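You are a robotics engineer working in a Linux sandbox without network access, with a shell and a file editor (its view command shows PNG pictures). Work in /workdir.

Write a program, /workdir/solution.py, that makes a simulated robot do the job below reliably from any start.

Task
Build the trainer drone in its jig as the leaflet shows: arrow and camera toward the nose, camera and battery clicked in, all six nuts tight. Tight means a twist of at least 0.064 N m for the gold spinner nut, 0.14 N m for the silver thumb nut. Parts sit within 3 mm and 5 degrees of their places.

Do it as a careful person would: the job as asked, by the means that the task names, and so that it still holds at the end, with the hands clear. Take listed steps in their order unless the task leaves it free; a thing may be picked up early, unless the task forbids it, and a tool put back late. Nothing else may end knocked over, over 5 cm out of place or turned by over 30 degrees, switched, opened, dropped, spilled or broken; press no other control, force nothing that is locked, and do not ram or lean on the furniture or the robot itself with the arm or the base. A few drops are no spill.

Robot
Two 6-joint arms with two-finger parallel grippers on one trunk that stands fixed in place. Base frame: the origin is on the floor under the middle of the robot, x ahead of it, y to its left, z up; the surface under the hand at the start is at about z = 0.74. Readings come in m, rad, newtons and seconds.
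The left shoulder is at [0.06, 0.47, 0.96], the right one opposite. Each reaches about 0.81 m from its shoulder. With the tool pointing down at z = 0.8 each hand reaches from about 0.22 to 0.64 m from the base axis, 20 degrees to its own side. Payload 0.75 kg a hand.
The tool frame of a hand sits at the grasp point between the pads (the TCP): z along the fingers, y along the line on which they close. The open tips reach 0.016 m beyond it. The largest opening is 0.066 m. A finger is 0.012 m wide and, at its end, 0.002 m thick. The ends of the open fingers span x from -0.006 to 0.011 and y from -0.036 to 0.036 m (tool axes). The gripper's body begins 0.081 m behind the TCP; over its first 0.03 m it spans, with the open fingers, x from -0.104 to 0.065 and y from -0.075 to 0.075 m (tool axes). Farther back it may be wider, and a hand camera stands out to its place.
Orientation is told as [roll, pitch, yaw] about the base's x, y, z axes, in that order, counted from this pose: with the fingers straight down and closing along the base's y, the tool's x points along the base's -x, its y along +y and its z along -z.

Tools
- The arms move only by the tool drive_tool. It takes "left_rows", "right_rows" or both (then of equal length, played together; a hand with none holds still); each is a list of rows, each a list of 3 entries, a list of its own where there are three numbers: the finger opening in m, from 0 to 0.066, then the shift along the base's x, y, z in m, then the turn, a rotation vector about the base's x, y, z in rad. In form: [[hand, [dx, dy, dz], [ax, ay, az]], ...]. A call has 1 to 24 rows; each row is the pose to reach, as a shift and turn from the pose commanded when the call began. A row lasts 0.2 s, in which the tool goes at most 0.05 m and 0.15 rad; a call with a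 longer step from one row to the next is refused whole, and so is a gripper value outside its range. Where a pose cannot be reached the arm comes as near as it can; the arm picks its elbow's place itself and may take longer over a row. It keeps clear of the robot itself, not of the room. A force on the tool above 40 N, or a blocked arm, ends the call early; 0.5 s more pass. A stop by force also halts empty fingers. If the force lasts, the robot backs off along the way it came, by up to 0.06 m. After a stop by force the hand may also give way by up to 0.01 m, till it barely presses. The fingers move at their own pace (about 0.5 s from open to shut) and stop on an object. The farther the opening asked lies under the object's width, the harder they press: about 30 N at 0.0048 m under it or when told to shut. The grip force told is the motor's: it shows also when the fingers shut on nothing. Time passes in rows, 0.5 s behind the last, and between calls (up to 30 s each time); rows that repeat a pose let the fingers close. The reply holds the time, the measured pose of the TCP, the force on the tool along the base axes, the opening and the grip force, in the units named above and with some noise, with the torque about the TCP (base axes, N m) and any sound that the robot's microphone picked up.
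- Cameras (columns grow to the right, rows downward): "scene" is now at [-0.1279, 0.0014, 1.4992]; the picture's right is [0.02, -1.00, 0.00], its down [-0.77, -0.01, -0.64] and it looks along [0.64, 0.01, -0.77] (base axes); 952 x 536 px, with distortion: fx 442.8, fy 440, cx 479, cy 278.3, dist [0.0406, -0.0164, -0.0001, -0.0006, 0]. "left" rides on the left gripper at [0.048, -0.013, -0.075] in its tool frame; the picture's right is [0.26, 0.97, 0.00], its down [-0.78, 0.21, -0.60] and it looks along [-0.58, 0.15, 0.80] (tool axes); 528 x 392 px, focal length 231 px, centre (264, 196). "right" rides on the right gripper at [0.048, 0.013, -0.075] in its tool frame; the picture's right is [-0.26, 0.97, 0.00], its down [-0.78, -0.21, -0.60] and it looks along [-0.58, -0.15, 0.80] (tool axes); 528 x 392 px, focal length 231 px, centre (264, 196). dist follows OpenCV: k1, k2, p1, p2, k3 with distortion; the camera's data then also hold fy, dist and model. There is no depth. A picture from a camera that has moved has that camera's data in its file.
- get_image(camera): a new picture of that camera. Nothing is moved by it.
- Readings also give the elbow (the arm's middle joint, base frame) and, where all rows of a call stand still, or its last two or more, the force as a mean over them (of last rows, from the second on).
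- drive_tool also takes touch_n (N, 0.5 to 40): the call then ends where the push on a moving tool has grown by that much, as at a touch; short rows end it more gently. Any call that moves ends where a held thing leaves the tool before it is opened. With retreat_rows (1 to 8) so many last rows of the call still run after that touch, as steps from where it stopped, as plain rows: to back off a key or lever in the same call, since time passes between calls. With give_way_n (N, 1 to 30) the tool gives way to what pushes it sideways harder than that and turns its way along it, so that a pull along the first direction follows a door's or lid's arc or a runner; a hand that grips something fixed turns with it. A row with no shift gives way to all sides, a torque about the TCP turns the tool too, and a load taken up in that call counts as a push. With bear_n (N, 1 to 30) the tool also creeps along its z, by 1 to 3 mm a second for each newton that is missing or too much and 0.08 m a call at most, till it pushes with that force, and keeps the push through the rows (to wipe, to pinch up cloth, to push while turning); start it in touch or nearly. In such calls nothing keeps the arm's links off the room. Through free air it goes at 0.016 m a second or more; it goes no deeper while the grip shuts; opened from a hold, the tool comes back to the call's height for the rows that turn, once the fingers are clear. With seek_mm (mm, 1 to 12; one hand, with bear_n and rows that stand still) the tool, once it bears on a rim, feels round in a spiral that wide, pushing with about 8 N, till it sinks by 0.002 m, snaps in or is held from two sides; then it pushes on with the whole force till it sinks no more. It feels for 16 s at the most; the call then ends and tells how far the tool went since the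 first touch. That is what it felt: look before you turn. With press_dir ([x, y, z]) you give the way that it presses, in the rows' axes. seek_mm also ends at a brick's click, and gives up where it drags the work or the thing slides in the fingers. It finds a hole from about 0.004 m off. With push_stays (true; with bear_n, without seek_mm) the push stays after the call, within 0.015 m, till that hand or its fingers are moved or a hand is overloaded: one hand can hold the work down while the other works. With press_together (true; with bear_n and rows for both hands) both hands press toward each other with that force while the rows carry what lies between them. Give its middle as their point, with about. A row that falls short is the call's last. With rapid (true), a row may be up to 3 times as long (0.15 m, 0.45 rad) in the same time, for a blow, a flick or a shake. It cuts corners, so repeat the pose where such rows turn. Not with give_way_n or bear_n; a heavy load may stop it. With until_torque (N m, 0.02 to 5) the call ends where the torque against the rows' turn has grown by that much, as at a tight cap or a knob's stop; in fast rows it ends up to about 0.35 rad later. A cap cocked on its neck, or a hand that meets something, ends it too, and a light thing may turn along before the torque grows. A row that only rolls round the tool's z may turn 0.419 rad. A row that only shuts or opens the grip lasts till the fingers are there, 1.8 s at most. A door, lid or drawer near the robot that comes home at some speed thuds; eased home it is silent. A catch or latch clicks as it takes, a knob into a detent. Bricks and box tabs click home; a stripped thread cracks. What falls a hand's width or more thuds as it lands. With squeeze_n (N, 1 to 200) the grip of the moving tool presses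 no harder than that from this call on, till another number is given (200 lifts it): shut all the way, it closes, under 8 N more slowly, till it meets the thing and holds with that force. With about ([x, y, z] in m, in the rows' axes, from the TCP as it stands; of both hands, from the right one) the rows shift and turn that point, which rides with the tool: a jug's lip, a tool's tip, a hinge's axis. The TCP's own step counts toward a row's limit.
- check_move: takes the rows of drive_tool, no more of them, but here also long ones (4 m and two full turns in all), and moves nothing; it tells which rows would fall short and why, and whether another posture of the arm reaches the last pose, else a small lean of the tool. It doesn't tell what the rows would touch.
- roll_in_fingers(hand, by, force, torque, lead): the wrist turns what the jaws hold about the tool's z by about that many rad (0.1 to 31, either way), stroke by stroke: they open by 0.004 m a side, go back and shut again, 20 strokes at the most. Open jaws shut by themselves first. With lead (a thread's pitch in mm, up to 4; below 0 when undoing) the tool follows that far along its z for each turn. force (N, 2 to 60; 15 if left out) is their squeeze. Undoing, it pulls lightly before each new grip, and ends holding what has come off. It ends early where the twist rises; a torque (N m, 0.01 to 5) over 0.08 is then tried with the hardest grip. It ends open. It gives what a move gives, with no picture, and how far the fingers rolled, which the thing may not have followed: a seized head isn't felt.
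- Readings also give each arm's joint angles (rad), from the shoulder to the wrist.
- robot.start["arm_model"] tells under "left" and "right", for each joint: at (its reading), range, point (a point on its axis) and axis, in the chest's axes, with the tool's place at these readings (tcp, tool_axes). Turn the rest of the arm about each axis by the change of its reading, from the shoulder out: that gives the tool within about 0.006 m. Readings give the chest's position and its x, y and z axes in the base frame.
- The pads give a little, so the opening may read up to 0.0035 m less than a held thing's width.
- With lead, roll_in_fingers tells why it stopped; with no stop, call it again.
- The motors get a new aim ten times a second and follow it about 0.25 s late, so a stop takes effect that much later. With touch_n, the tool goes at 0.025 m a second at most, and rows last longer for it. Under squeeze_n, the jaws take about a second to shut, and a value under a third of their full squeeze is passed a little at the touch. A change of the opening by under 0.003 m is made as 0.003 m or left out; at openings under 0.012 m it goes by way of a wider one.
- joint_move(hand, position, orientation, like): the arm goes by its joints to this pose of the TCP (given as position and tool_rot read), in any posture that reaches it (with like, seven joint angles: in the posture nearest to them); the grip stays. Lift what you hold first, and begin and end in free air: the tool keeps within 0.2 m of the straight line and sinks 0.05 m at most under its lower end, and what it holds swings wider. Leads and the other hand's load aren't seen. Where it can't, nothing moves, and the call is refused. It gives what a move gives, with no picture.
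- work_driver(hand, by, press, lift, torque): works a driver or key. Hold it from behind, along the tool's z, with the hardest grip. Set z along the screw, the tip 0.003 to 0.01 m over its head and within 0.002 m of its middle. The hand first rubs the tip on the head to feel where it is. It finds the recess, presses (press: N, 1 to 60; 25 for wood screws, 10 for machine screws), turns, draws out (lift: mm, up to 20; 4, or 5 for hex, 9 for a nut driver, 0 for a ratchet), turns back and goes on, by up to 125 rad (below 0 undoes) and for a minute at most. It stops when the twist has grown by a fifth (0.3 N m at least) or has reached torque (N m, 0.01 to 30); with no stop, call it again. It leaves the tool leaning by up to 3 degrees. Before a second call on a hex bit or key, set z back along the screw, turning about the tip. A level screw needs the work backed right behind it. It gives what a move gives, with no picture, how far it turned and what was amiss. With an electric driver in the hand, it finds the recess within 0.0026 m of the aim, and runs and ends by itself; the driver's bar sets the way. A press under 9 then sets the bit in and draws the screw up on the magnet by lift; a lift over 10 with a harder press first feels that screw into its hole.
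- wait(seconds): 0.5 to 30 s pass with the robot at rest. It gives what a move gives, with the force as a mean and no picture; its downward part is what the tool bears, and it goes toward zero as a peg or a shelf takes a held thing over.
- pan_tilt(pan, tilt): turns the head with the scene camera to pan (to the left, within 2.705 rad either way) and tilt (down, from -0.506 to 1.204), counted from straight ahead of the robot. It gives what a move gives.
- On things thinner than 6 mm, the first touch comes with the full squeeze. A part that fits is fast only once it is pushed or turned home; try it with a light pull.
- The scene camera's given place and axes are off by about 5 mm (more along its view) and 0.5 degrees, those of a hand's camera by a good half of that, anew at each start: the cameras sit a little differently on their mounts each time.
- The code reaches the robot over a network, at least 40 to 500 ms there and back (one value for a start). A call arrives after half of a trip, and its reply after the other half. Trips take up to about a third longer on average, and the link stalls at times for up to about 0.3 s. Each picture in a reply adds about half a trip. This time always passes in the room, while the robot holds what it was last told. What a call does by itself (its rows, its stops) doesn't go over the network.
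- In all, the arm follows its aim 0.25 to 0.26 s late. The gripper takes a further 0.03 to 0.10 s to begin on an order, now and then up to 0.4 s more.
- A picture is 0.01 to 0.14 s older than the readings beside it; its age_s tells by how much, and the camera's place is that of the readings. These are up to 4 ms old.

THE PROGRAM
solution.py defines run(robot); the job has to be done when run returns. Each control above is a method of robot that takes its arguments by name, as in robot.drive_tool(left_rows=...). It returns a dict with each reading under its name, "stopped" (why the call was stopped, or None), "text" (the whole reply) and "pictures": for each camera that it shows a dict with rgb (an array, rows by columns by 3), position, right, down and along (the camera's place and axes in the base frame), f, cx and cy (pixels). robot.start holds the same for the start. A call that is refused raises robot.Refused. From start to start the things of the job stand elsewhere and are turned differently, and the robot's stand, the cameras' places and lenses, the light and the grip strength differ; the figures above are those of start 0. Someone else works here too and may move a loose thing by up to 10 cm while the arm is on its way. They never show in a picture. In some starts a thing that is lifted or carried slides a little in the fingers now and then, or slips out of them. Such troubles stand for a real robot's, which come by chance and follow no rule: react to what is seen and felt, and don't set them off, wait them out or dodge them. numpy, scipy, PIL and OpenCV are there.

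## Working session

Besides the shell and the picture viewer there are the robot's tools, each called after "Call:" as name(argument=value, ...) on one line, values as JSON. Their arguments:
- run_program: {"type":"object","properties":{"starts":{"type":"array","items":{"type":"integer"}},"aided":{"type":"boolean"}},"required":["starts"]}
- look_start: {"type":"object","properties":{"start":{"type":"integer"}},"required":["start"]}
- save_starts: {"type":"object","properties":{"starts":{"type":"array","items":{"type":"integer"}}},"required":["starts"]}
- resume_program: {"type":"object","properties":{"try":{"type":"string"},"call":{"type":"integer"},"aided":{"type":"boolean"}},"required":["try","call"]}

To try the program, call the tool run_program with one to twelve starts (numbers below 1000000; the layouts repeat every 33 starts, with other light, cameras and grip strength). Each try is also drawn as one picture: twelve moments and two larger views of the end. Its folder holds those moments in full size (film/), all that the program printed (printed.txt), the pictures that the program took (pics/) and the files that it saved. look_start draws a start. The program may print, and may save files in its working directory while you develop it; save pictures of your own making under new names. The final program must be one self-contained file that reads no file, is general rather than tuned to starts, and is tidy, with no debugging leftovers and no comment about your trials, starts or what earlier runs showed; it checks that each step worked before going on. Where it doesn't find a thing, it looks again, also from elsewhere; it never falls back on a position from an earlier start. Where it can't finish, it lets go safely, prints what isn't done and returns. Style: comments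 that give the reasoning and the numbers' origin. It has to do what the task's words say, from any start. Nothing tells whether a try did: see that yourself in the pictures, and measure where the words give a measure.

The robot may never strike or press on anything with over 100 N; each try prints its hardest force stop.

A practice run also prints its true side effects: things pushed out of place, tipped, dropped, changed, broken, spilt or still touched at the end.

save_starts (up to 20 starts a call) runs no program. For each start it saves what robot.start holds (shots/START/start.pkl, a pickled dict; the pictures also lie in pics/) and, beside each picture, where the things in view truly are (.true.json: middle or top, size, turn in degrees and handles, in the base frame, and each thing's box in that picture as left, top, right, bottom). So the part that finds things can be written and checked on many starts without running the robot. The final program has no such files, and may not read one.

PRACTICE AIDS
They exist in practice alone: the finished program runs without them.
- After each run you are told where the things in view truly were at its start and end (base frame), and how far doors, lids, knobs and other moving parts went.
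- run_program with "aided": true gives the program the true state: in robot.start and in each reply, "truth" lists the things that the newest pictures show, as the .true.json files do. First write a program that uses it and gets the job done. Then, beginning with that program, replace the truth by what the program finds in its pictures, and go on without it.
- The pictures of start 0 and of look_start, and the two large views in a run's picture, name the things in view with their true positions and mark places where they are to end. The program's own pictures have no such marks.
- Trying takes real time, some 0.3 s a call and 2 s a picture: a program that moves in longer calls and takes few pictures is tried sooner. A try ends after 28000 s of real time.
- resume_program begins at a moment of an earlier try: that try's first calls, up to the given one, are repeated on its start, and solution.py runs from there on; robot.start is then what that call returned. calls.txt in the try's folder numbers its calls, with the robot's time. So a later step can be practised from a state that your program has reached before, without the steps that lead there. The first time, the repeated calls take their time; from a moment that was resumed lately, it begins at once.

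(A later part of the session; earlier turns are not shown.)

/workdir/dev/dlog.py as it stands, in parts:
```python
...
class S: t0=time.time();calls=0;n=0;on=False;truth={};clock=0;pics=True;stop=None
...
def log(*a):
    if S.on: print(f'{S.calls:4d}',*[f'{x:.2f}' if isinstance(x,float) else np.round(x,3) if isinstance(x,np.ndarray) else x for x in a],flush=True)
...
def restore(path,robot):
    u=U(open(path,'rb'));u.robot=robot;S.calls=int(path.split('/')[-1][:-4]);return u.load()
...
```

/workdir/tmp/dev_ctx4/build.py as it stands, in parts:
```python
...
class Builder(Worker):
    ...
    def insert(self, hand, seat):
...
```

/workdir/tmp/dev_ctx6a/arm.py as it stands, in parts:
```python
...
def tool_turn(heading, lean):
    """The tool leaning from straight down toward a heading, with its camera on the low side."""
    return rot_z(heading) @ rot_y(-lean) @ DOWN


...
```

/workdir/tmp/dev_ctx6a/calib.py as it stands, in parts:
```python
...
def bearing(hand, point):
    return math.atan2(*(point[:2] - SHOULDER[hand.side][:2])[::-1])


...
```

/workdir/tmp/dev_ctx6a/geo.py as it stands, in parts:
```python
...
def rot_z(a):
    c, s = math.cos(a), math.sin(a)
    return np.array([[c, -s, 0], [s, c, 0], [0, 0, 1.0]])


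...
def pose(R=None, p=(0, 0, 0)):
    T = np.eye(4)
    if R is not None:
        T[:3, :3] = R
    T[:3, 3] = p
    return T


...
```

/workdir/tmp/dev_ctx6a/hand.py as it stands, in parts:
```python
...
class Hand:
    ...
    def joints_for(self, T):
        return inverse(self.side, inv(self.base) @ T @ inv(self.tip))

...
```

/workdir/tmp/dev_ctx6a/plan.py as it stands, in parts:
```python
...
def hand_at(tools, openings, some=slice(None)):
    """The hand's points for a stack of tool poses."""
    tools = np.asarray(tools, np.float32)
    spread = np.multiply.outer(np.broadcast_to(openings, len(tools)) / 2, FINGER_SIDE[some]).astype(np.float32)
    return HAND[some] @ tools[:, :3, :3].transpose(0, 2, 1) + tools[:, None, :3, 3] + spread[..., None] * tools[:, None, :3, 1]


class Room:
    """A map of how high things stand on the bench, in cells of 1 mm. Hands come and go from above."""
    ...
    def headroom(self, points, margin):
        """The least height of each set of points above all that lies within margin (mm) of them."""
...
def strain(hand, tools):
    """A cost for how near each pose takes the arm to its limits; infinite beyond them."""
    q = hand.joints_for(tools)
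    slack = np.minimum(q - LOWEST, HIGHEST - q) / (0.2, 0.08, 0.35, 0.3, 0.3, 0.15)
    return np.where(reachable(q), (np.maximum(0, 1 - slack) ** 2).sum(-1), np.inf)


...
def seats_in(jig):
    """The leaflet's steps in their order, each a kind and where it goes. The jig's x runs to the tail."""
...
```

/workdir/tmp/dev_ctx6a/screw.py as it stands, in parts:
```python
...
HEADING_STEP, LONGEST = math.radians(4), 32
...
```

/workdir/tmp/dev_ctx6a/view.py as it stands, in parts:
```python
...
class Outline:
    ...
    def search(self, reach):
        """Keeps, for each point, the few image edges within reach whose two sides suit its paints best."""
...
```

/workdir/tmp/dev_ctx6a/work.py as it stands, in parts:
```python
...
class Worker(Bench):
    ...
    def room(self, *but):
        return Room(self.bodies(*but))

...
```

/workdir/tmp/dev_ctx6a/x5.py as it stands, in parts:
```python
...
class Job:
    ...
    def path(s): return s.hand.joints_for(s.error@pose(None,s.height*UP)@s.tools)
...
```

View /workdir/tmp/m.png

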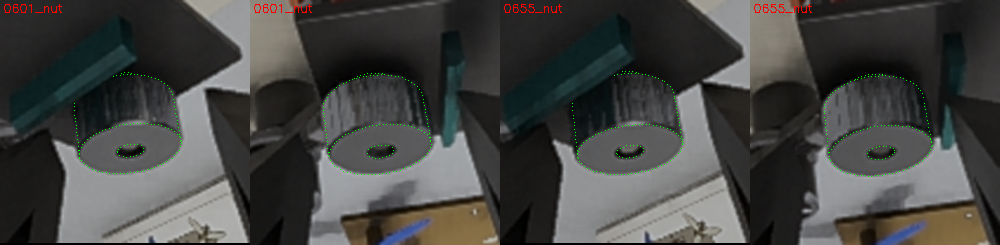

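```bash
cd /workdir; cat > tmp/t41.py <<'E'
import sys,glob,re;sys.path.insert(0,'/workdir/dev')
from build import *
import dlog
class R: pass
b=dlog.restore('/workdir/runs/040_start104/marks/767.pkl',R())
def best(hands, room, width, seat, low, margin, clear, spare, longest):
    best = -np.inf, None, None, 0
    for hand in hands:
        headings = bearing(hand, seat[:3, 3]) - HEADING_STEP * np.arange(-67, 68)
        turns = np.array([pose(rot_z(heading), seat[:3, 3]) for heading in headings])
        for lean in np.radians(np.arange(-44, 61, 4)):
            R, drop = tool_turn(0, lean), 3 * math.cos(lean) + 5 * abs(math.sin(lean))
            tools = turns @ pose(R, (low + drop) * MM * UP - R @ PAD)
            q, cost = hand.joints_for(tools), strain(hand, tools)
            ok = cost < 0.8
            for opening in (width, width + spare * MM):
                ok[ok] = room.headroom(hand_at(tools[ok], opening), margin) > clear*MM
            steps, run = abs(np.diff(q, axis=0)), 0
            for i in range(1, len(tools)):
                run = min(run + 1, longest) if ok[i] and ok[i - 1] and steps[i - 1].max() < 0.25 else 0
                worth = math.log(run) - 0.3 * cost[i - run:i + 1].max() - 15 * steps[i - run:i, 1].mean() if run else -np.inf
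                if worth > best[0]: best = worth, hand.side[0], round(math.degrees(lean)), run * 4
    return '%s%+03d/%3d'%best[1:] if best[1] else '   --   '
for x in(.455,.505,.555):
  for y in(0,-.15):
    jig=pose(None,(x,y,TABLE));S=seats_in(jig);room=Room([(JIG.shape,jig)]+[(k.shape,T) for k,T in S[:9]])
    for st in(9,10):
        print(x,y,st,[best(b.hands,room,19.6*MM,S[st][1],*a) for a in((9.3,2,1.5,8,32),(3.5,2,1,6,16),(3.5,2,1,8,16),(5,2,1,6,16),(5,2,1,8,16),(6.5,2,1,8,16),(5,1,1,6,16))])
E
python tmp/t41.py; python - <<'E'
import glob,re,numpy as np
for d in sorted(glob.glob('/workdir/runs/040*')):
    cur=None;out=[]
    for l in open(d+'/out.txt'):
        w=l.split()
        if re.search(r'stroke (left|right)',l): cur=[w[2][0]+w[5][:-3],[]];out.append(cur)
        elif '  stroke 10' in l: cur[1].append((float(w[-1]),float(w[-4])))
    print(d[-3:],' | '.join(f"{n} w{np.mean([x[1] for x in v]):.0f} {np.mean([x[0] for x in v]):.2f}~{np.std([x[0] for x in v]):.3f}" for n,v in out if len(v)>5))
E
```

```text
0.455 0 9 ['l+40/112', 'r+36/ 24', 'r+36/ 24', 'l+52/ 32', 'l+52/ 28', 'r-40/ 40', 'l+52/ 36']
0.455 0 10 ['l+04/128', 'l+44/ 60', 'l+44/ 52', 'l+36/ 64', 'r+36/ 56', 'l-24/ 64', 'r+00/ 52']
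0.455 -0.15 9 ['r+00/128', 'r+08/ 32', 'r+08/ 32', 'r-16/ 48', 'r-16/ 44', 'r-20/ 48', 'r+16/ 56']
0.455 -0.15 10 ['r+00/128', 'r+08/ 36', 'r+08/ 32', 'r-16/ 48', 'r-16/ 44', 'r+20/ 64', 'r-16/ 60']
0.505 0 9 ['r+44/ 88', 'r+36/  8', 'r+36/  8', 'l+52/ 24', 'l+52/ 20', 'l-44/ 32', 'l+52/ 28']
0.505 0 10 ['l+32/128', 'l+44/ 52', 'l-44/ 48', 'r+36/ 52', 'r-36/ 48', 'r-32/ 56', 'l-36/ 60']
0.505 -0.15 9 ['r+12/128', 'r+08/ 24', 'r+08/ 24', 'r+16/ 44', 'r+12/ 40', 'r+24/ 48', 'r+16/ 56']
0.505 -0.15 10 ['r+00/128', 'r+08/ 36', 'r+08/ 32', 'r-28/ 56', 'r-28/ 52', 'r+20/ 64', 'r-08/ 56']
0.555 0 9 ['r+48/ 56', '   --   ', '   --   ', 'l+52/  8', 'l+52/  8', 'l-44/ 20', 'l+52/ 12']
0.555 0 10 ['r+36/112', 'l-44/ 40', 'l+48/ 40', 'r+40/ 44', 'l-40/ 44', 'r-36/ 48', 'r-36/ 48']
0.555 -0.15 9 ['r+32/120', 'r+28/ 28', 'r+32/ 28', 'r+28/ 28', 'r+32/ 28', 'r+36/ 52', 'r+32/ 36']
0.555 -0.15 10 ['r+00/128', 'r+32/ 40', 'r+32/ 40', 'r-28/ 56', 'r-28/ 56', 'r+20/ 64', 'r+28/ 64']
101 r-36 w18 0.09~0.038 | r0 w19 0.05~0.033
102 l-44 w18 0.05~0.070 | l-28 w18 0.02~0.052 | l-36 w13 -0.04~0.069
103 r-36 w18 0.05~0.040 | r-4 w18 0.04~0.023 | l-44 w13 0.00~0.102 | l-44 w13 -0.04~0.095 | r-24 w13 0.02~0.034
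104 l-36 w19 0.01~0.039 | l-4 w18 0.17~0.245 | l-32 w13 0.06~0.030 | r-32 w13 0.08~0.030 | l0 w13 0.05~0.044 | r28 w13 -0.02~0.064
105 r-48 w18 -0.08~0.101 | r-48 w18 -0.08~0.082 | r-40 w18 0.10~0.041
106 r-12 w18 0.05~0.029 | r0 w19 0.08~0.042 | r-32 w13 -0.01~0.027 | r-4 w13 0.03~0.014 | r0 w13 0.06~0.032 | r0 w13 0.05~0.046
107 l-44 w18 0.02~0.060 | l-32 w18 0.05~0.041
108 r-40 w18 0.04~0.047
```

```bash
cd /workdir; cat > tmp/f.sh <<'E'
awk -v a=$2 -v b=$3 '$1>=a && $1<=b' /workdir/runs/$1*/out.txt | grep -v "${4:-refit\|settle\|STOP\|MARK\|frame \[\|host \[\|  stroke \|  flat\|grasp miss}" | cut -c1-${5:-140}
E
chmod +x tmp/f.sh; tmp/f.sh 040_start102 688 790;echo; tmp/f.sh 040_start102 1373 1447; echo;  tmp/f.sh 040_start103 1560 1604
```

```text
 731 search thumb nut 1 -> 0 [(array([0.418, 0.433, 0.745]), np.float64(0.67))]
 735 inspect thumb nut [-0.2 -3.1 3.0 | -16.4 -3.2 -2.9] 0.76 foot 0.03 tilt 16.77 at [0.417 0.431 0.748]
 735 TROUBLE no hand gets at the thumb nut 
 741 inspect white propeller [0.0 0.3 -0.6 | -0.1 3.4 -0.0] 0.71 foot 20.27 tilt 0.42 at [0.437 0.384 0.764]
 741 move white propeller left 4.28 False [330.0 10.0 740.0 | -0.0 -0.0 -120.0] hold [0. 0. 5.] lean 11.90
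 749 closed 11.00 of 12.60 [-1.6 1.3 1.1 | 0.2 -0.4 -0.1]
 751 in hand [0.1 -0.9 0.3 | 1.5 0.7 2.4] 0.60 11.00
 751    slid [0.1 -0.7 0.4 | 2.4 0.7 2.6] 0.61
 751    slid [0.0 -0.0 -0.1 | -0.1 0.0 -0.0] 0.62
 754 in hand [-0.1 -0.4 -1.2 | -0.2 0.6 1.1] 0.23 10.60
 754    slid [1.0 -0.4 0.6 | -0.9 -0.5 3.3] 0.64
 755 set down [1.3 0.8 1.6 | 0.4 -0.2 0.3]
 762 inspect thumb nut [-0.1 5.0 0.2 | 29.8 8.0 -4.2] 0.71 foot -0.90 tilt 14.08 at [0.418 0.433 0.747]
 762 move thumb nut left 0.31 True [456.6 7.2 810.3 | -0.1 -0.1 0.2] hold [0. 0. 8.] lean 3.96
 769 closed 18.60 of 19.60 [0.3 -0.4 -0.2 | 0.2 0.1 0.1]
 771 in hand [0.7 -0.7 -0.8 | -0.0 0.3 0.0] 0.54 18.60
 771    slid [-0.4 -0.3 0.9 | -0.1 10.3 -0.0] 0.66
 771    slid [-0.4 0.1 0.6 | 1.0 3.7 0.4] 0.69
 773 in hand [-0.3 -0.1 -0.2 | 0.1 0.6 0.1] 0.61 18.60
 773    slid [-0.3 -0.0 -0.1 | 0.1 5.1 -0.2] 0.66
 773 TROUBLE the thumb nut cannot be brought there as it is held 
 777 in hand [-0.1 0.1 0.2 | -0.0 -0.1 0.0] 0.57 18.60
 777    slid [-0.1 0.1 0.2 | -0.1 -1.4 0.1] 0.58
 778 set down [-1.5 1.0 0.5 | 0.1 0.4 0.2]
 785 inspect thumb nut [-2.8 -0.2 0.7 | -1.2 -2.3 3.0] 0.66 foot 0.49 tilt 2.57 at [0.403 0.149 0.747]
 785 move thumb nut left 0.34 True [456.6 7.2 810.3 | -0.1 -0.0 75.2] hold [0. 0. 8.] lean 17.98
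 790 closed 17.50 of 19.60 [-0.4 1.1 0.4 | -0.0 0.3 0.2]

1373 PLACED spinner nut [1.0 -1.8 0.0 | 0.0 0.0 -0.0] 0.21 free [-0.1 -1.4 1.5 | -0.4 3.1 -0.4] 0.23
1373 true up -2.02 
1382 inspect spinner nut [1.6 0.6 -0.6 | 0.6 -0.8 1.9] 0.65 foot 0.30 tilt 0.57 at [0.297 0.026 0.747]
1382 move spinner nut right 1.97 False [450.0 -160.1 747.0 | 90.0 0.0 0.0] hold [0.  0.  6.5] lean 6.30
1389 closed 12.90 of 13.80 [-0.7 1.5 0.1 | -0.0 -0.2 -0.1]
1391 in hand [-0.3 -0.2 0.0 | -0.0 0.2 -0.6] 0.52 12.90
1391    slid [-0.3 -0.2 -0.2 | 0.0 2.6 -0.8] 0.53
1391    slid [-2.1 -0.5 4.2 | 2.6 -32.8 -1.8] 0.54
1394 in hand [-0.1 -0.1 -0.3 | -0.0 0.0 -0.2] 0.47 12.90
1394    slid [-0.1 -0.1 -0.4 | 0.1 1.8 -0.4] 0.46
1395 set down [0.9 -0.9 -0.3 | 0.2 -0.3 0.1]
1402 inspect spinner nut [-0.2 -2.6 -2.5 | -9.6 0.4 -4.9] 0.66 foot -2.49 tilt 9.62 at [ 0.45  -0.167  0.746]
1402 move spinner nut right 1.86 True [597.1 -79.9 803.0 | 0.1 -0.0 90.4] hold [0.  0.  6.5] lean 48.18
1410 closed 12.50 of 13.80 [-1.5 -0.7 -0.6 | 0.4 -0.1 -0.1]
1412 in hand [-0.5 0.1 -0.2 | 0.0 -0.0 0.3] 0.24 12.50
1412    slid [-2.0 0.0 -0.8 | -0.1 2.0 -0.4] 0.44
1412    slid [-0.6 -0.8 2.8 | 2.2 13.2 -1.8] 0.56
1415 in hand [-0.6 0.2 0.4 | 0.0 0.0 0.2] 0.53 12.20
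1415    slid [-0.6 0.3 0.3 | 0.1 2.3 0.2] 0.53
1417 in hand [-0.6 0.2 -0.3 | 0.0 0.1 0.0] 0.50 12.20
1417    slid [-0.7 0.2 -0.3 | 0.0 2.7 -0.4] 0.54
1418 peck 0 [0. 0.] [0.  1.1 0.7]
1419 in hand [0.3 0.1 -0.1 | -0.0 0.1 -0.1] 0.53 12.20
1419 seen [1.2 0.7 0.4]
1419 down [0.3 -1.4 0.4 | -0.2 -0.2 0.1]
1421 stroke right 96.00 lean -36.00
1424 nut 4.48 -> [-1.0 -3.8 4.5 | 0.1 -0.1 105.0] 0.09 
1424 TROUBLE the spinner nut is not where it should be 
1434 frame raised 1.18 [-1.5 -1.2 0.8 | 0.0 -0.3 -0.3] 0.49
1443 search spinner nut 1 -> 0 [(array([0.329, 0.447, 0.747]), np.float64(0.62)), (array([0.455, 0.53 , 0.746]), np.float64(0.58)), (array([
1447 inspect spinner nut [-1.4 0.5 -0.6 | -2.6 1.1 0.8] 0.62 foot -1.04 tilt 2.74 at [ 0.729 -0.043  0.746]
1447 TROUBLE no hand gets at the spinner nut 

1562 closed 12.90 of 13.80 [-0.6 1.3 -0.6 | 0.1 -0.2 -0.2]
1564 in hand [0.6 0.1 0.2 | -0.0 -0.0 -0.4] 0.60 12.90
1564    slid [0.7 0.2 0.6 | 0.1 8.1 -1.5] 0.60
1564    slid [1.3 0.2 0.5 | 0.8 20.7 -3.3] 0.61
1566 in hand [0.7 0.1 -0.2 | -0.0 0.0 -0.4] 0.64 12.90
1567 set down [-2.1 -1.2 -2.0 | 0.0 -0.0 -0.3]
1573 inspect spinner nut [-5.1 -1.3 -3.2 | -5.7 -0.7 1.3] 0.70 foot -1.22 tilt 5.73 at [0.385 0.187 0.747]
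1573 move spinner nut left 1.86 True [414.3 36.0 802.7 | 0.0 -0.3 -43.9] hold [0.  0.  6.5] lean 42.01
1580 closed 12.60 of 13.80 [0.1 0.4 0.1 | -0.1 0.1 0.1]
1582 in hand [0.0 -0.0 -0.6 | 0.0 -0.1 0.1] 0.53 12.60
1582    slid [0.1 -0.0 -0.7 | 0.0 0.6 0.4] 0.53
1582    slid [-0.7 0.9 3.3 | -4.7 30.4 -3.0] 0.62
1585 in hand [0.1 0.1 0.0 | 0.0 -0.0 0.0] 0.64 12.60
1587 in hand [0.0 0.1 0.1 | 0.0 -0.1 0.1] 0.66 12.60
1588 peck 0 [0. 0.] [ 0.5 -1.7  0.6]
1589 in hand [-0.3 0.3 0.4 | -0.0 -0.3 -0.1] 0.65 12.60
1589 seen [ 0.8 -1.5 -0.2]
1590 peck 1 [-0.25  0.25] [ 0.6 -1.7 -0.3]
1591 in hand [-0.3 0.2 0.4 | -0.0 -0.3 -0.0] 0.66 12.60
1591 seen [ 0.7 -1.8 -0.5]
1592 peck 2 [0.25 0.75] [ 1.4 -1.6 -0.2]
1593 in hand [-0.3 0.2 0.3 | -0.0 -0.2 -0.1] 0.63 12.60
1593    slid [-0.3 0.2 0.4 | -0.2 0.1 -0.2] 0.62
1593 seen [ 1.3 -1.5  0.4]
1594 peck 3 [-1.  0.] [ 0.2 -1.1  0.2]
1595 in hand [-0.4 0.2 0.4 | -0.0 -0.3 -0.0] 0.63 12.60
1595 seen [ 0.1 -1.  -0. ]
1595 down [0.8 -0.7 0.0 | 0.0 -0.3 0.4]
1597 stroke left 128.00 lean 0.00
1600 nut 4.15 -> [1.7 2.1 4.1 | 0.0 -0.3 -43.8] 0.21 
1604 nut 4.11 -> [1.4 1.9 1.4 | 0.0 0.0 0.0] 0.16 
1604 TROUBLE the spinner nut is not where it should be 
1604 END rss 330 cpu 244.17 clock 4352.40 wall 2393.83
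```

```bash
cd /workdir/dev; wc -l *.py; cat screw.py build.py
```

```text
    56 arm.py
   206 bench.py
   223 build.py
   122 calib.py
    62 dbg.py
    53 dlog.py
    45 ex.py
   113 find.py
   185 fitter.py
    79 geo.py
   228 hand.py
    28 kin.py
    62 paints.py
   231 parts.py
   320 plan.py
    79 pm.py
   213 screw.py
    94 shape.py
   190 view.py
   260 work.py
    60 x1.py
    26 x2.py
    31 x3.py
    48 x4.py
   100 x5.py
    41 x6.py
    81 x7.py
    27 x8.py
    45 x9.py
  3308 total
from fitter import *
#--
PITCH = 0.8 * MM
# For each kind of nut: how high above its seat the fingertips stay (mm), its width, the twist that counts as tight,
# and the squeeze for tightening. The pads slip at about half the squeeze times the width, which is then 1.6 times
# that twist; even the hardest grip is too weak to strip the thread.
NUTS = {THUMB_NUT: (7.0, 19.6 * MM, 0.14, 24), SPINNER: (3.5, 13.8 * MM, 0.064, 17)}
# Headings are tried in steps of 4 degrees. A stroke of 32 such steps just fits in one call.
HEADING_STEP, LONGEST = math.radians(4), 32


def best_stroke(hands, room, kind, seat):
    """The hand, its first pose and the angle for a long clockwise sweep round a nut, at one lean and with ease."""
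    low, width = NUTS[kind][:2]
    best = -np.inf, None, None, 0
    for hand in hands:
        headings = bearing(hand, seat[:3, 3]) - HEADING_STEP * np.arange(-67, 68)
        turns = np.array([pose(rot_z(heading), seat[:3, 3]) for heading in headings])
        for lean in np.radians(np.arange(-44, 61, 4)):
            R, drop = tool_turn(0, lean), 3 * math.cos(lean) + 5 * abs(math.sin(lean))
            tools = turns @ pose(R, (low + drop) * MM * UP - R @ PAD)
            q, cost = hand.joints_for(tools), strain(hand, tools)
            ok = cost < 0.8
            for opening in (width, width + 7 * MM):
                ok[ok] = room.headroom(hand_at(tools[ok], opening), 1) > -MM
            steps, run = abs(np.diff(q, axis=0)), 0
            for i in range(1, len(tools)):
                run = min(run + 1, LONGEST) if ok[i] and ok[i - 1] and steps[i - 1].max() < 0.25 else 0
                # The less the shoulder has to move, the truer the stroke.
                worth = math.log(run) - 0.3 * cost[i - run:i + 1].max() - 15 * steps[i - run:i, 1].mean() if run else -np.inf
                if worth > best[0]:
                    best = worth, hand, tools[i - run], run * HEADING_STEP
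    return best[1:]


class Runner:
    """Turns a nut clockwise, stroke by stroke. The tool cannot stand upright so far out, so it sweeps round a cone.

    Its poses are laid out round the nut's seat. error is how the jig appears shifted to the hand in this posture.
    """

    def __init__(self, fitter, nut, seat):
        self.fitter, self.nut, self.seat, self.error, self.centre = fitter, nut, seat, np.eye(4), np.zeros(3)
        self.hand, self.first, sweep = best_stroke(fitter.hands, fitter.room(nut), nut.kind, seat)
        if self.hand is None:
            raise Trouble(f'no hand can turn the {nut.kind.name}')
        log('stroke', self.hand.side, math.degrees(sweep), 'lean', math.degrees(math.acos(-self.first[2, 2])) * np.sign(self.first[2, 0]))  #D
        _, self.width, self.tight, self.squeeze = NUTS[nut.kind]
        self.sway = sideways(fitter.jig, seat) * (nut.kind is SPINNER)
        self.lay_out(sweep)

    def lay_out(self, sweep):
        """Divides a sweep into rows of 8 degrees, with three shorter ones at each end."""
        count = np.arange(round(sweep / (2 * HEADING_STEP)) + 3)
        shares = np.cumsum(np.r_[0, np.minimum(4, 1 + np.minimum(count, count[::-1]))])
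        self.sweep, self.shares = sweep, shares / shares[-1]
        self.laid_out = np.array([turned(self.first, rot_z(-sweep * share), self.seat[:3, 3]) for share in self.shares])

    @property
    def tools(self):
        return pose(None, self.centre) @ self.laid_out

    @property
    def height(self):
        return self.nut.T[2, 3] - self.seat[2, 3]

    def miss(self, k):
        return apply(self.hand.T, PAD) - apply(self.tools[k], PAD)

    def approach(self):
        """Comes down round the nut at the sweep's end, and looks at it from there and from the sweep's start."""
        hand, fitter = self.hand, self.fitter
        hand.opening = self.width + 0.013
        fitter.travel(hand, shifted(self.tools[-1], 0.025 * UP))
        shots = [hand.look()]
        self.error = fitter.locate_frame(shots, self.nut.middle, self.error)
        self.aim_at(shots, 0.3 * MM)
        hand.opening = self.width + 0.010
        hand.go(self.tools[-1], 0.04, free=False)
        shots = self.look_both_ways()
        self.error = fitter.locate_frame(shots, self.nut.middle, self.error)
        self.aim_at(shots)

    def aim_at(self, shots, rise=2 * MM):
        """Measures the nut, and centres the strokes on it. A motor arm that has swivelled is drawn back a little."""
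        fitter, nut = self.fitter, self.nut
        others = [(part.kind.shape, self.error @ part.T) for part in fitter.fixtures[:1] + fitter.built if part.kind not in PROPS and part is not nut]
        sd = np.r_[0.8 * MM + 1.5 * MM * abs(self.sway[:2]), rise, 0.003, 0.003, 0.001]
        starts = [0 * UP, rise * UP, -rise * UP] + [3 * MM * self.sway, -3 * MM * self.sway] * (nut.kind is SPINNER)
        T, match, _ = max((fit(shots, nut.kind.shape, shifted(self.error @ nut.T, start), others, sd, (5, 3, 2)) for start in starts),
                          key=lambda found: found[1])
        for shot in shots: note('nut', shot, [(nut.kind.shape, T)], others)  #D
        log('nut', self.height * 1e3, '->', show(inv(self.error @ self.seat) @ T), match, truth('nut', self.seat))  #D
        if match < 0.2:
            fitter.lose(nut)
        nut.T = pose(self.seat[:3, :3], (inv(self.error) @ T)[:3, 3])
        swivel = (nut.T - self.seat)[:3, 3] @ self.sway
        self.centre = T[:3, 3] - self.seat[:3, 3] - self.height * UP - np.clip(swivel, -MM, MM) * self.sway

    def swing_back(self):
        """Opens the fingers and goes back to the sweep's start in an arch, which keeps them off what lies below."""
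        hand = self.hand
        arch = np.array([shifted(T, 4 * MM * UP * math.sin(math.pi * share) ** 0.5) for T, share in zip(self.tools, self.shares)])
        path = hand.joints_for(arch[::-1])
        back = hand.leads(path)
        hand.send([back[0], self.width + 0.009, *back[1:], back[-1], back[-1]])
        hand.learn_aim(path[-1])

    def look_both_ways(self):
        first = self.hand.look()
        self.swing_back()
        return [first, self.hand.look()]

    def get_round(self):
        """Makes sure that the open fingers stand round the nut at the sweep's start."""
        if norm(self.miss(0)) > 2.5 * MM:
            log('  again', self.miss(0) * 1e3)  #D
            self.hand.go(shifted(self.tools[0], 0.008 * UP), 0.05)
            self.hand.go(self.tools[0], 0.04)
            if self.hand.settle(self.tools[0]) > 4 * MM:
                raise Trouble(f'the fingers do not get round the {self.nut.kind.name}')

    def stroke(self, squeeze):
        """Grips the nut and sweeps round. Returns the twist about the nut's axis that the wrist then feels."""
        hand = self.hand
        self.get_round()
        start = self.miss(0)  #D
        # The hand bears down a little while it grips, so as not to lift the drone.
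        ahead = hand.leads(hand.joints_for(pose(None, -1.5 * MM * UP) @ self.tools))
        hand.send([0.0, ahead[0], *ahead, ahead[-1]], squeeze_n=squeeze)
        if abs(hand.width - self.width) > 3.5 * MM or hand.heard('crack'):
            raise Trouble(f'the {self.nut.kind.name} gives way')
        # Only the torque about the tool's own axis is nearly free of the large joints' friction.
        axis = hand.reading[:3, 2]
        twist = hand.reply[hand.side + '_ft_torque'] @ axis / axis[2]
        log('  stroke', squeeze, (start * 1e3).round(1), (self.miss(-1) * 1e3).round(1), hand.width * 1e3, hand.reply[hand.side + '_grip_force'], 'tz', twist)  #D
        return twist

    def load(self, twists):
        """By how much some twists exceed those felt while the nut ran free, which are the wrist's own friction."""
        return np.mean(twists) - np.mean(self.nut.free_twists + [0.06])

    def turn(self, turns, squeeze):
        """Some strokes and a look. Returns by which share of the due drop the nut has sunk, and the twists felt."""
        before, twists = self.height, [self.stroke(squeeze)]
        while len(twists) * self.sweep < turns * 2 * math.pi and (len(twists) < 2 or self.load(min(twists[-2:])) < self.tight):
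            self.swing_back()
            twists.append(self.stroke(squeeze))
        self.hand.send([self.width + 0.009] * 2)
        shots = self.look_both_ways()
        due = PITCH * len(twists) * self.sweep / (2 * math.pi)
        self.nut.T = shifted(self.nut.T, -min(due, max(before - 0.5 * MM, 0)) * UP)
        self.aim_at(shots)
        return (before - self.height) / due, twists

    def run_down(self, lowest):
        """Turns the nut down to a height with a light grip, looking after every two turns at the most."""
        stalls = 0
        while self.height > lowest + 0.3 * MM:
            sunk, twists = self.turn(min(2, (self.height - lowest) / PITCH), 10 + 3 * stalls)
            self.nut.free_twists = self.nut.free_twists + twists * int(sunk > 0.6 and self.height > 0.8 * MM)
            stalls += sunk < 0.4
            if stalls and self.height < 2.8 * MM:
                return
            if stalls > 2:
                if self.height > THREAD[self.nut.kind] - MM:
                    self.fitter.unseat(self.nut)
                raise Trouble(f'the {self.nut.kind.name} does not run down')

    def clinch(self):
        """Two strokes with a harder grip, too short for the pads to roll off a nut that stands still."""
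        sweep, twists = self.sweep, []
        self.lay_out(min(sweep, 12 * HEADING_STEP))
        for _ in range(2):
            twists.append(self.stroke(self.squeeze + 6))
            self.swing_back()
        self.lay_out(sweep)
        return twists

    def tighten(self):
        """Turns on until the nut is seen or felt to stand still, then clinches it and measures the twist.

        The wrist's torque is a rough gauge, so it also does if the nut stands still through three such rounds.
        """
        stalls = 0
        for _ in range(8):
            sunk, twists = self.turn(1.05, self.squeeze)
            stalls = stalls + 1 if sunk < 0.4 else 0
            log('  tighten', sunk, self.load(twists[-2:]))  #D
            if stalls or self.load(twists[-2:]) > self.tight:
                twist = self.load(self.clinch())
                log('  CLINCH', twist)  #D
                if twist > 1.2 * self.tight or stalls > 2:
                    return
        raise Trouble(f'the {self.nut.kind.name} does not get tight')

    def draw(self, shift):
        """Grips the nut and draws it aside.

        That takes some 6 N, for which the soft arm has to aim up to 25 mm farther, and about 2 mm spring back.
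        """
        hand, way = self.hand, unit(shift)
        self.centre = self.centre + np.clip((self.nut.T - self.seat)[:3, 3] @ self.sway, -MM, MM) * self.sway
        self.get_round()
        hand.send([0.0] * 3, squeeze_n=self.squeeze)
        start = hand.T
        for reach in np.arange(0.008, 0.03, 0.003):
            hand.go(shifted(start, reach * (way - 0.15 * UP)), 0.03, free=False)
            log('  draw', reach * 1e3, (hand.T - start)[:3, 3] * 1e3)  #D
            if (hand.T - start)[:3, 3] @ way > norm(shift) + MM:
                break
        hand.send([hand.idle(hand.q)] * 2)
        self.fitter.let_go(hand)
from screw import *
#--


class Builder(Fitter):
    """Goes through the leaflet's steps."""

    def part_of(self, step):
        return next((part for part in self.built if part.step == step), None)

    def open_seats(self):
        return [seat for step, seat in enumerate(seats_in(self.jig)) if not self.part_of(step)]

    def plan(self, part, seat):
        return next_move(self.hands, part, alike(part.kind, seat), self.room(part), self.jig, self.penalty.get(part.kind, 0.0))

    def plan_aside(self, part, keep_off=()):
        """The best carry of a part to a spot that stays free, and from where it can go on to its seat."""
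        seat = next(seat for kind, seat in self.open_seats() if kind is part.kind)
        to_come = [(DISC if kind in PROPS else kind.shape, T) for kind, T in self.open_seats()]
        return by_relay(self.hands, part, alike(part.kind, shifted(seat, THREAD.get(part.kind, 0) * UP)), self.room(part),
                        Room(self.bodies(part) + to_come + list(keep_off)), self.jig, self.penalty.get(part.kind, 0.0))

    def effort(self, part, room):
        """The cost of the best grip by which a part can be picked up at all."""
        return min(cheapest(part.kind, ease(hand, part.kind, part.T), [(room, part.T)])[0] for hand in self.hands)

    def shut_in_by(self, kind, seat):
        """A loose part that would be hard to pick up once a seat is filled, or that lies in the way of filling it."""
        body = (DISC if kind in PROPS else kind.shape), seat
        spare = [part for part in self.loose if part.kind is not kind and norm(part.middle - apply(seat, kind.shape.middle)) < 0.2]
        for part in spare:
            now, then = (self.effort(part, Room(self.bodies(part) + more)) for more in ([], [body]))
            if np.isfinite(now) and then > max(now + 0.8, 3.0):
                return part
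        return None

    def in_way_of(self, part):
        """The loose part without which another could be picked up most easily."""
        near = [other for other in self.loose if other is not part and norm(other.middle - part.middle) < 0.1 + other.kind.shape.radius]
        return min(near, key=lambda other: min(self.effort(part, self.room(part, other)), 50) + norm(other.middle - part.middle), default=None)

    def next_carry(self, kind, seat):
        """The part to be carried next for a step, and a function that plans that carry."""
        part = self.shut_in_by(kind, seat)
        if part:
            return part, lambda: self.plan_aside(part)
        parts = sorted((part for part in self.loose if part.kind is kind), key=lambda part: norm(part.middle - seat[:3, 3]))
        # A part that is on its way already, or that was put wrongly, is taken first.
        wanted = self.last_carried if self.last_carried in parts else parts[0]
        if not wanted.inspected or np.isfinite(self.effort(wanted, self.room(wanted))) or not self.in_way_of(wanted):
            return wanted, lambda: self.plan(wanted, seat)
        part = self.in_way_of(wanted)
        return part, lambda: self.plan_aside(part, [(DISC, pose(None, wanted.middle + 0.04 * UP))])

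    def build_in(self, hand, part, step):
        part.step = step
        self.built.append(part)
        if hand.doubt > 3 or clearance(hand, self.room(), [hand.q]) < 0.02:
            self.lift(hand)
        if part.kind not in NUTS:
            self.check(hand, part)

    def carry(self, step):
        """Makes one carry toward filling a step's seat."""
        kind, seat = seats_in(self.jig)[step]
        seat = shifted(self.seat_on_host(kind, seat), THREAD.get(kind, 0) * UP)
        if self.missing(kind) and (kind in self.last_seen or not any(part.kind is kind for part in self.loose)):
            self.search(kind)
        part, plan = self.next_carry(kind, seat)
        hand = plan().hand or self.nearest(part.middle)
        self.inspect(hand, part)
        home = min(alike(kind, seat), key=lambda T: gap(T, part.T)[1])
        if part.kind is kind and kind not in CLICKING and tilt_of(part.T) < 0.1 and norm(
                apply(part.T, kind.mates) - apply(home, kind.mates)).max() < (3 if kind.host else 6) * MM:
            # It slipped out of the fingers right over its seat.
            self.loose.remove(part)
            return self.build_in(hand, Part(kind, home), step)
        move = plan()
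        if not np.isfinite(move.cost):
            raise Trouble(f'no hand gets at the {part.kind.name}')
        log('move', part.kind.name, move.hand.side, move.cost, move.final, show(move.goal), 'hold', grips_of(part.kind).centre[move.grip] * 1e3, 'lean', math.degrees(math.acos(-(part.T @ grips_of(part.kind).T[move.grip])[2, 2])))  #D
        if move.hand is not hand:
            self.inspect(move.hand, part)
        before = self.penalty.get(part.kind, 0.0)
        self.take(move.hand, part, move.grip)
        mark(self, 'held')  #D
        if move.final:
            self.build_in(move.hand, self.insert(move.hand, move.goal), step)
        else:
            self.set_down(move.hand, move.goal)
            self.last_carried = self.loose[-1]
        self.penalty[part.kind] = 0.0 if move.final else before

    def fill(self, step):
        """Carries until a step's seat is filled, and returns the part in it."""
        for _ in range(8):
            if self.part_of(step):
                return self.part_of(step)
            self.carry(step)
        raise Trouble(f'the {seats_in(self.jig)[step][0].name} does not get to its place')

    def screw(self, step, tighten=True):
        """Runs a nut down, either to just short of its seat or until it is tight."""
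        nut = self.fill(step)
        runner = Runner(self, nut, seats_in(self.jig)[step][1])
        runner.approach()
        runner.run_down(1.3 * MM)
        if tighten:
            runner.tighten()
            nut.tight = True
        self.lift(runner.hand)

    def true_up(self, step):
        """Tightening may swivel a motor's arm on its pins. This draws it back by its nut, if need be.

        The motor is twice as far from the pins as the arm's middle, so a little more than 3 mm there is let pass in the end.
        """
        nut, seat = self.part_of(step), seats_in(self.jig)[step][1]
        nut.T, way = seat, sideways(self.jig, seat)
        while nut.draws < 3:
            nut.T = self.measure(self.nearest(nut.middle), nut)[0].T
            self.swivel(self.host(SPINNER, seat), nut.T[:3, 3])
            off = (nut.T - seat)[:3, 3] @ way
            log('true up', off * 1e3, truth('nut', seat))  #D
            if abs(off) < (2.4 + 0.4 * nut.draws) * MM:
                return
            nut.draws += 1
            runner = Runner(self, nut, seat)
            runner.approach()
            runner.draw(-off * way)
            self.lift(runner.hand)
            nut.T = seat

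    def seat_frame(self):
        """The frame lies loose in the jig and may have ridden up on a tab. If so, presses it down at its middle."""
        frame = self.joined(part for part in self.built if part.kind.host and part.kind not in ARMS)
        top = max(self.built, key=lambda part: part.middle[2] - norm((part.middle - self.jig[:3, 3])[:2]))
        point, corners = apply(top.T, (0, 0, top.kind.shape.high[2])), np.array([(x, y, 0.024) for x in (-0.088, 0.064) for y in (-0.028, 0.028)])
        hand = self.nearest(point)
        for attempt in range(3):
            shots = self.pictures_of(hand, point - 0.04 * UP, 0.21, JIG.shape)
            T, match, _ = max((fit(shots, frame, self.jig @ pose(rot_y(tilt), abs(tilt) * 0.076 * UP), [], [MM, MM, 2 * MM, 0.03, 0.03, 0.02], (5, 3, 2), 400)
                               for tilt in (0, 0.03, -0.03)), key=lambda found: found[1])
            raised_by = (apply(T, corners) - apply(self.jig, corners))[:, 2].max()
            log('frame raised', raised_by * 1e3, show(inv(self.jig) @ T), match)  #D
            for shot in shots: note('frame', shot, [(frame, T)], [(JIG.shape, self.jig)])  #D
            if raised_by < (1.8 + 0.6 * attempt) * MM:
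                return
            hand.opening = 0.0
            tools = np.array([pose(R, point + 6 * MM * UP - R @ PAD) for lean in np.arange(0, 1, 0.1) for R in [tool_turn(bearing(hand, point), lean)]])
            tool = tools[np.argmin(strain(hand, tools) + tools[:, 2, 2])]
            self.travel(hand, shifted(tool, 0.02 * UP))
            hand.go(tool, 0.04)
            for newtons in (12, 1):
                hand.bear(newtons)
            self.lift(hand)
        raise Trouble('the frame does not lie flat in the jig')

    def do(self, step):
        kind, seat = seats_in(self.jig)[step]
        if kind in PROPS and not self.part_of(step):
            arm = self.host(kind, seat)
            arm.T = self.measure(self.nearest(seat[:3, 3]), arm)[0].T
        part = self.fill(step)
        if kind is SPINNER:
            if not part.tight:
                self.screw(step)
            self.true_up(step)
        elif kind is THUMB_NUT and seats_in(self.jig)[step + 1][0] is THUMB_NUT:
            # One thumb nut alone would tip the plates like a see-saw, so the first waits just short of its seat.
            self.screw(step, False)
        elif kind is THUMB_NUT:
            for k in (step, step - 1):
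                if not self.fill(k).tight:
                    self.screw(k)
            self.screw(step)

    def persist(self, action, *arguments):
        """Tries something until it works, clearing up after each mishap."""
        for attempt in range(10):
            try:
                self.recover()
                if attempt and any(part.kind is BATTERY for part in self.built) and action != self.seat_frame:
                    self.seat_frame()
                return action(*arguments)
            except Exception as trouble:
                # Besides a Trouble this may be a call that the robot refuses, or a fit that has no picture to go by.
                log('TROUBLE', trouble, '' if isinstance(trouble, Trouble) else __import__('traceback').format_exc())  #D
                mark(self, 'trouble')  #D
                why = trouble
        raise Trouble(why)

    def build(self, first=0):
        for step in range(first, len(seats_in(self.jig))):
            self.done = step  #D
            mark(self, 'step')  #D
            self.persist(self.do, step)
        self.persist(self.seat_frame)

    def withdraw(self):
        """Sets down whatever is still held, and takes both hands clear of the bench."""
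        self.persist(self.rest, self.hands)

    def undone(self):
        unfitted = [f'{KIT[kind] - fitted} {kind.name} not fitted' for kind in KIT
                    for fitted in [sum(part.kind is kind for part in self.built)] if fitted < KIT[kind]]
        return unfitted + [f'a {part.kind.name} not tight' for part in self.built if part.kind in NUTS and not part.tight]


def run(robot):
    builder = Builder(robot)
    try:
        builder.persist(builder.set_up)
        builder.persist(builder.survey)
        builder.build()
        print('The drone is built.')
    except Trouble as trouble:
        print(f'Stopped because {trouble}. Not done:', ', '.join(builder.undone()) or 'the last check')
    try:
        builder.withdraw()
    except Trouble as trouble:
        print(f'The hands are not parked, because {trouble}.')
```

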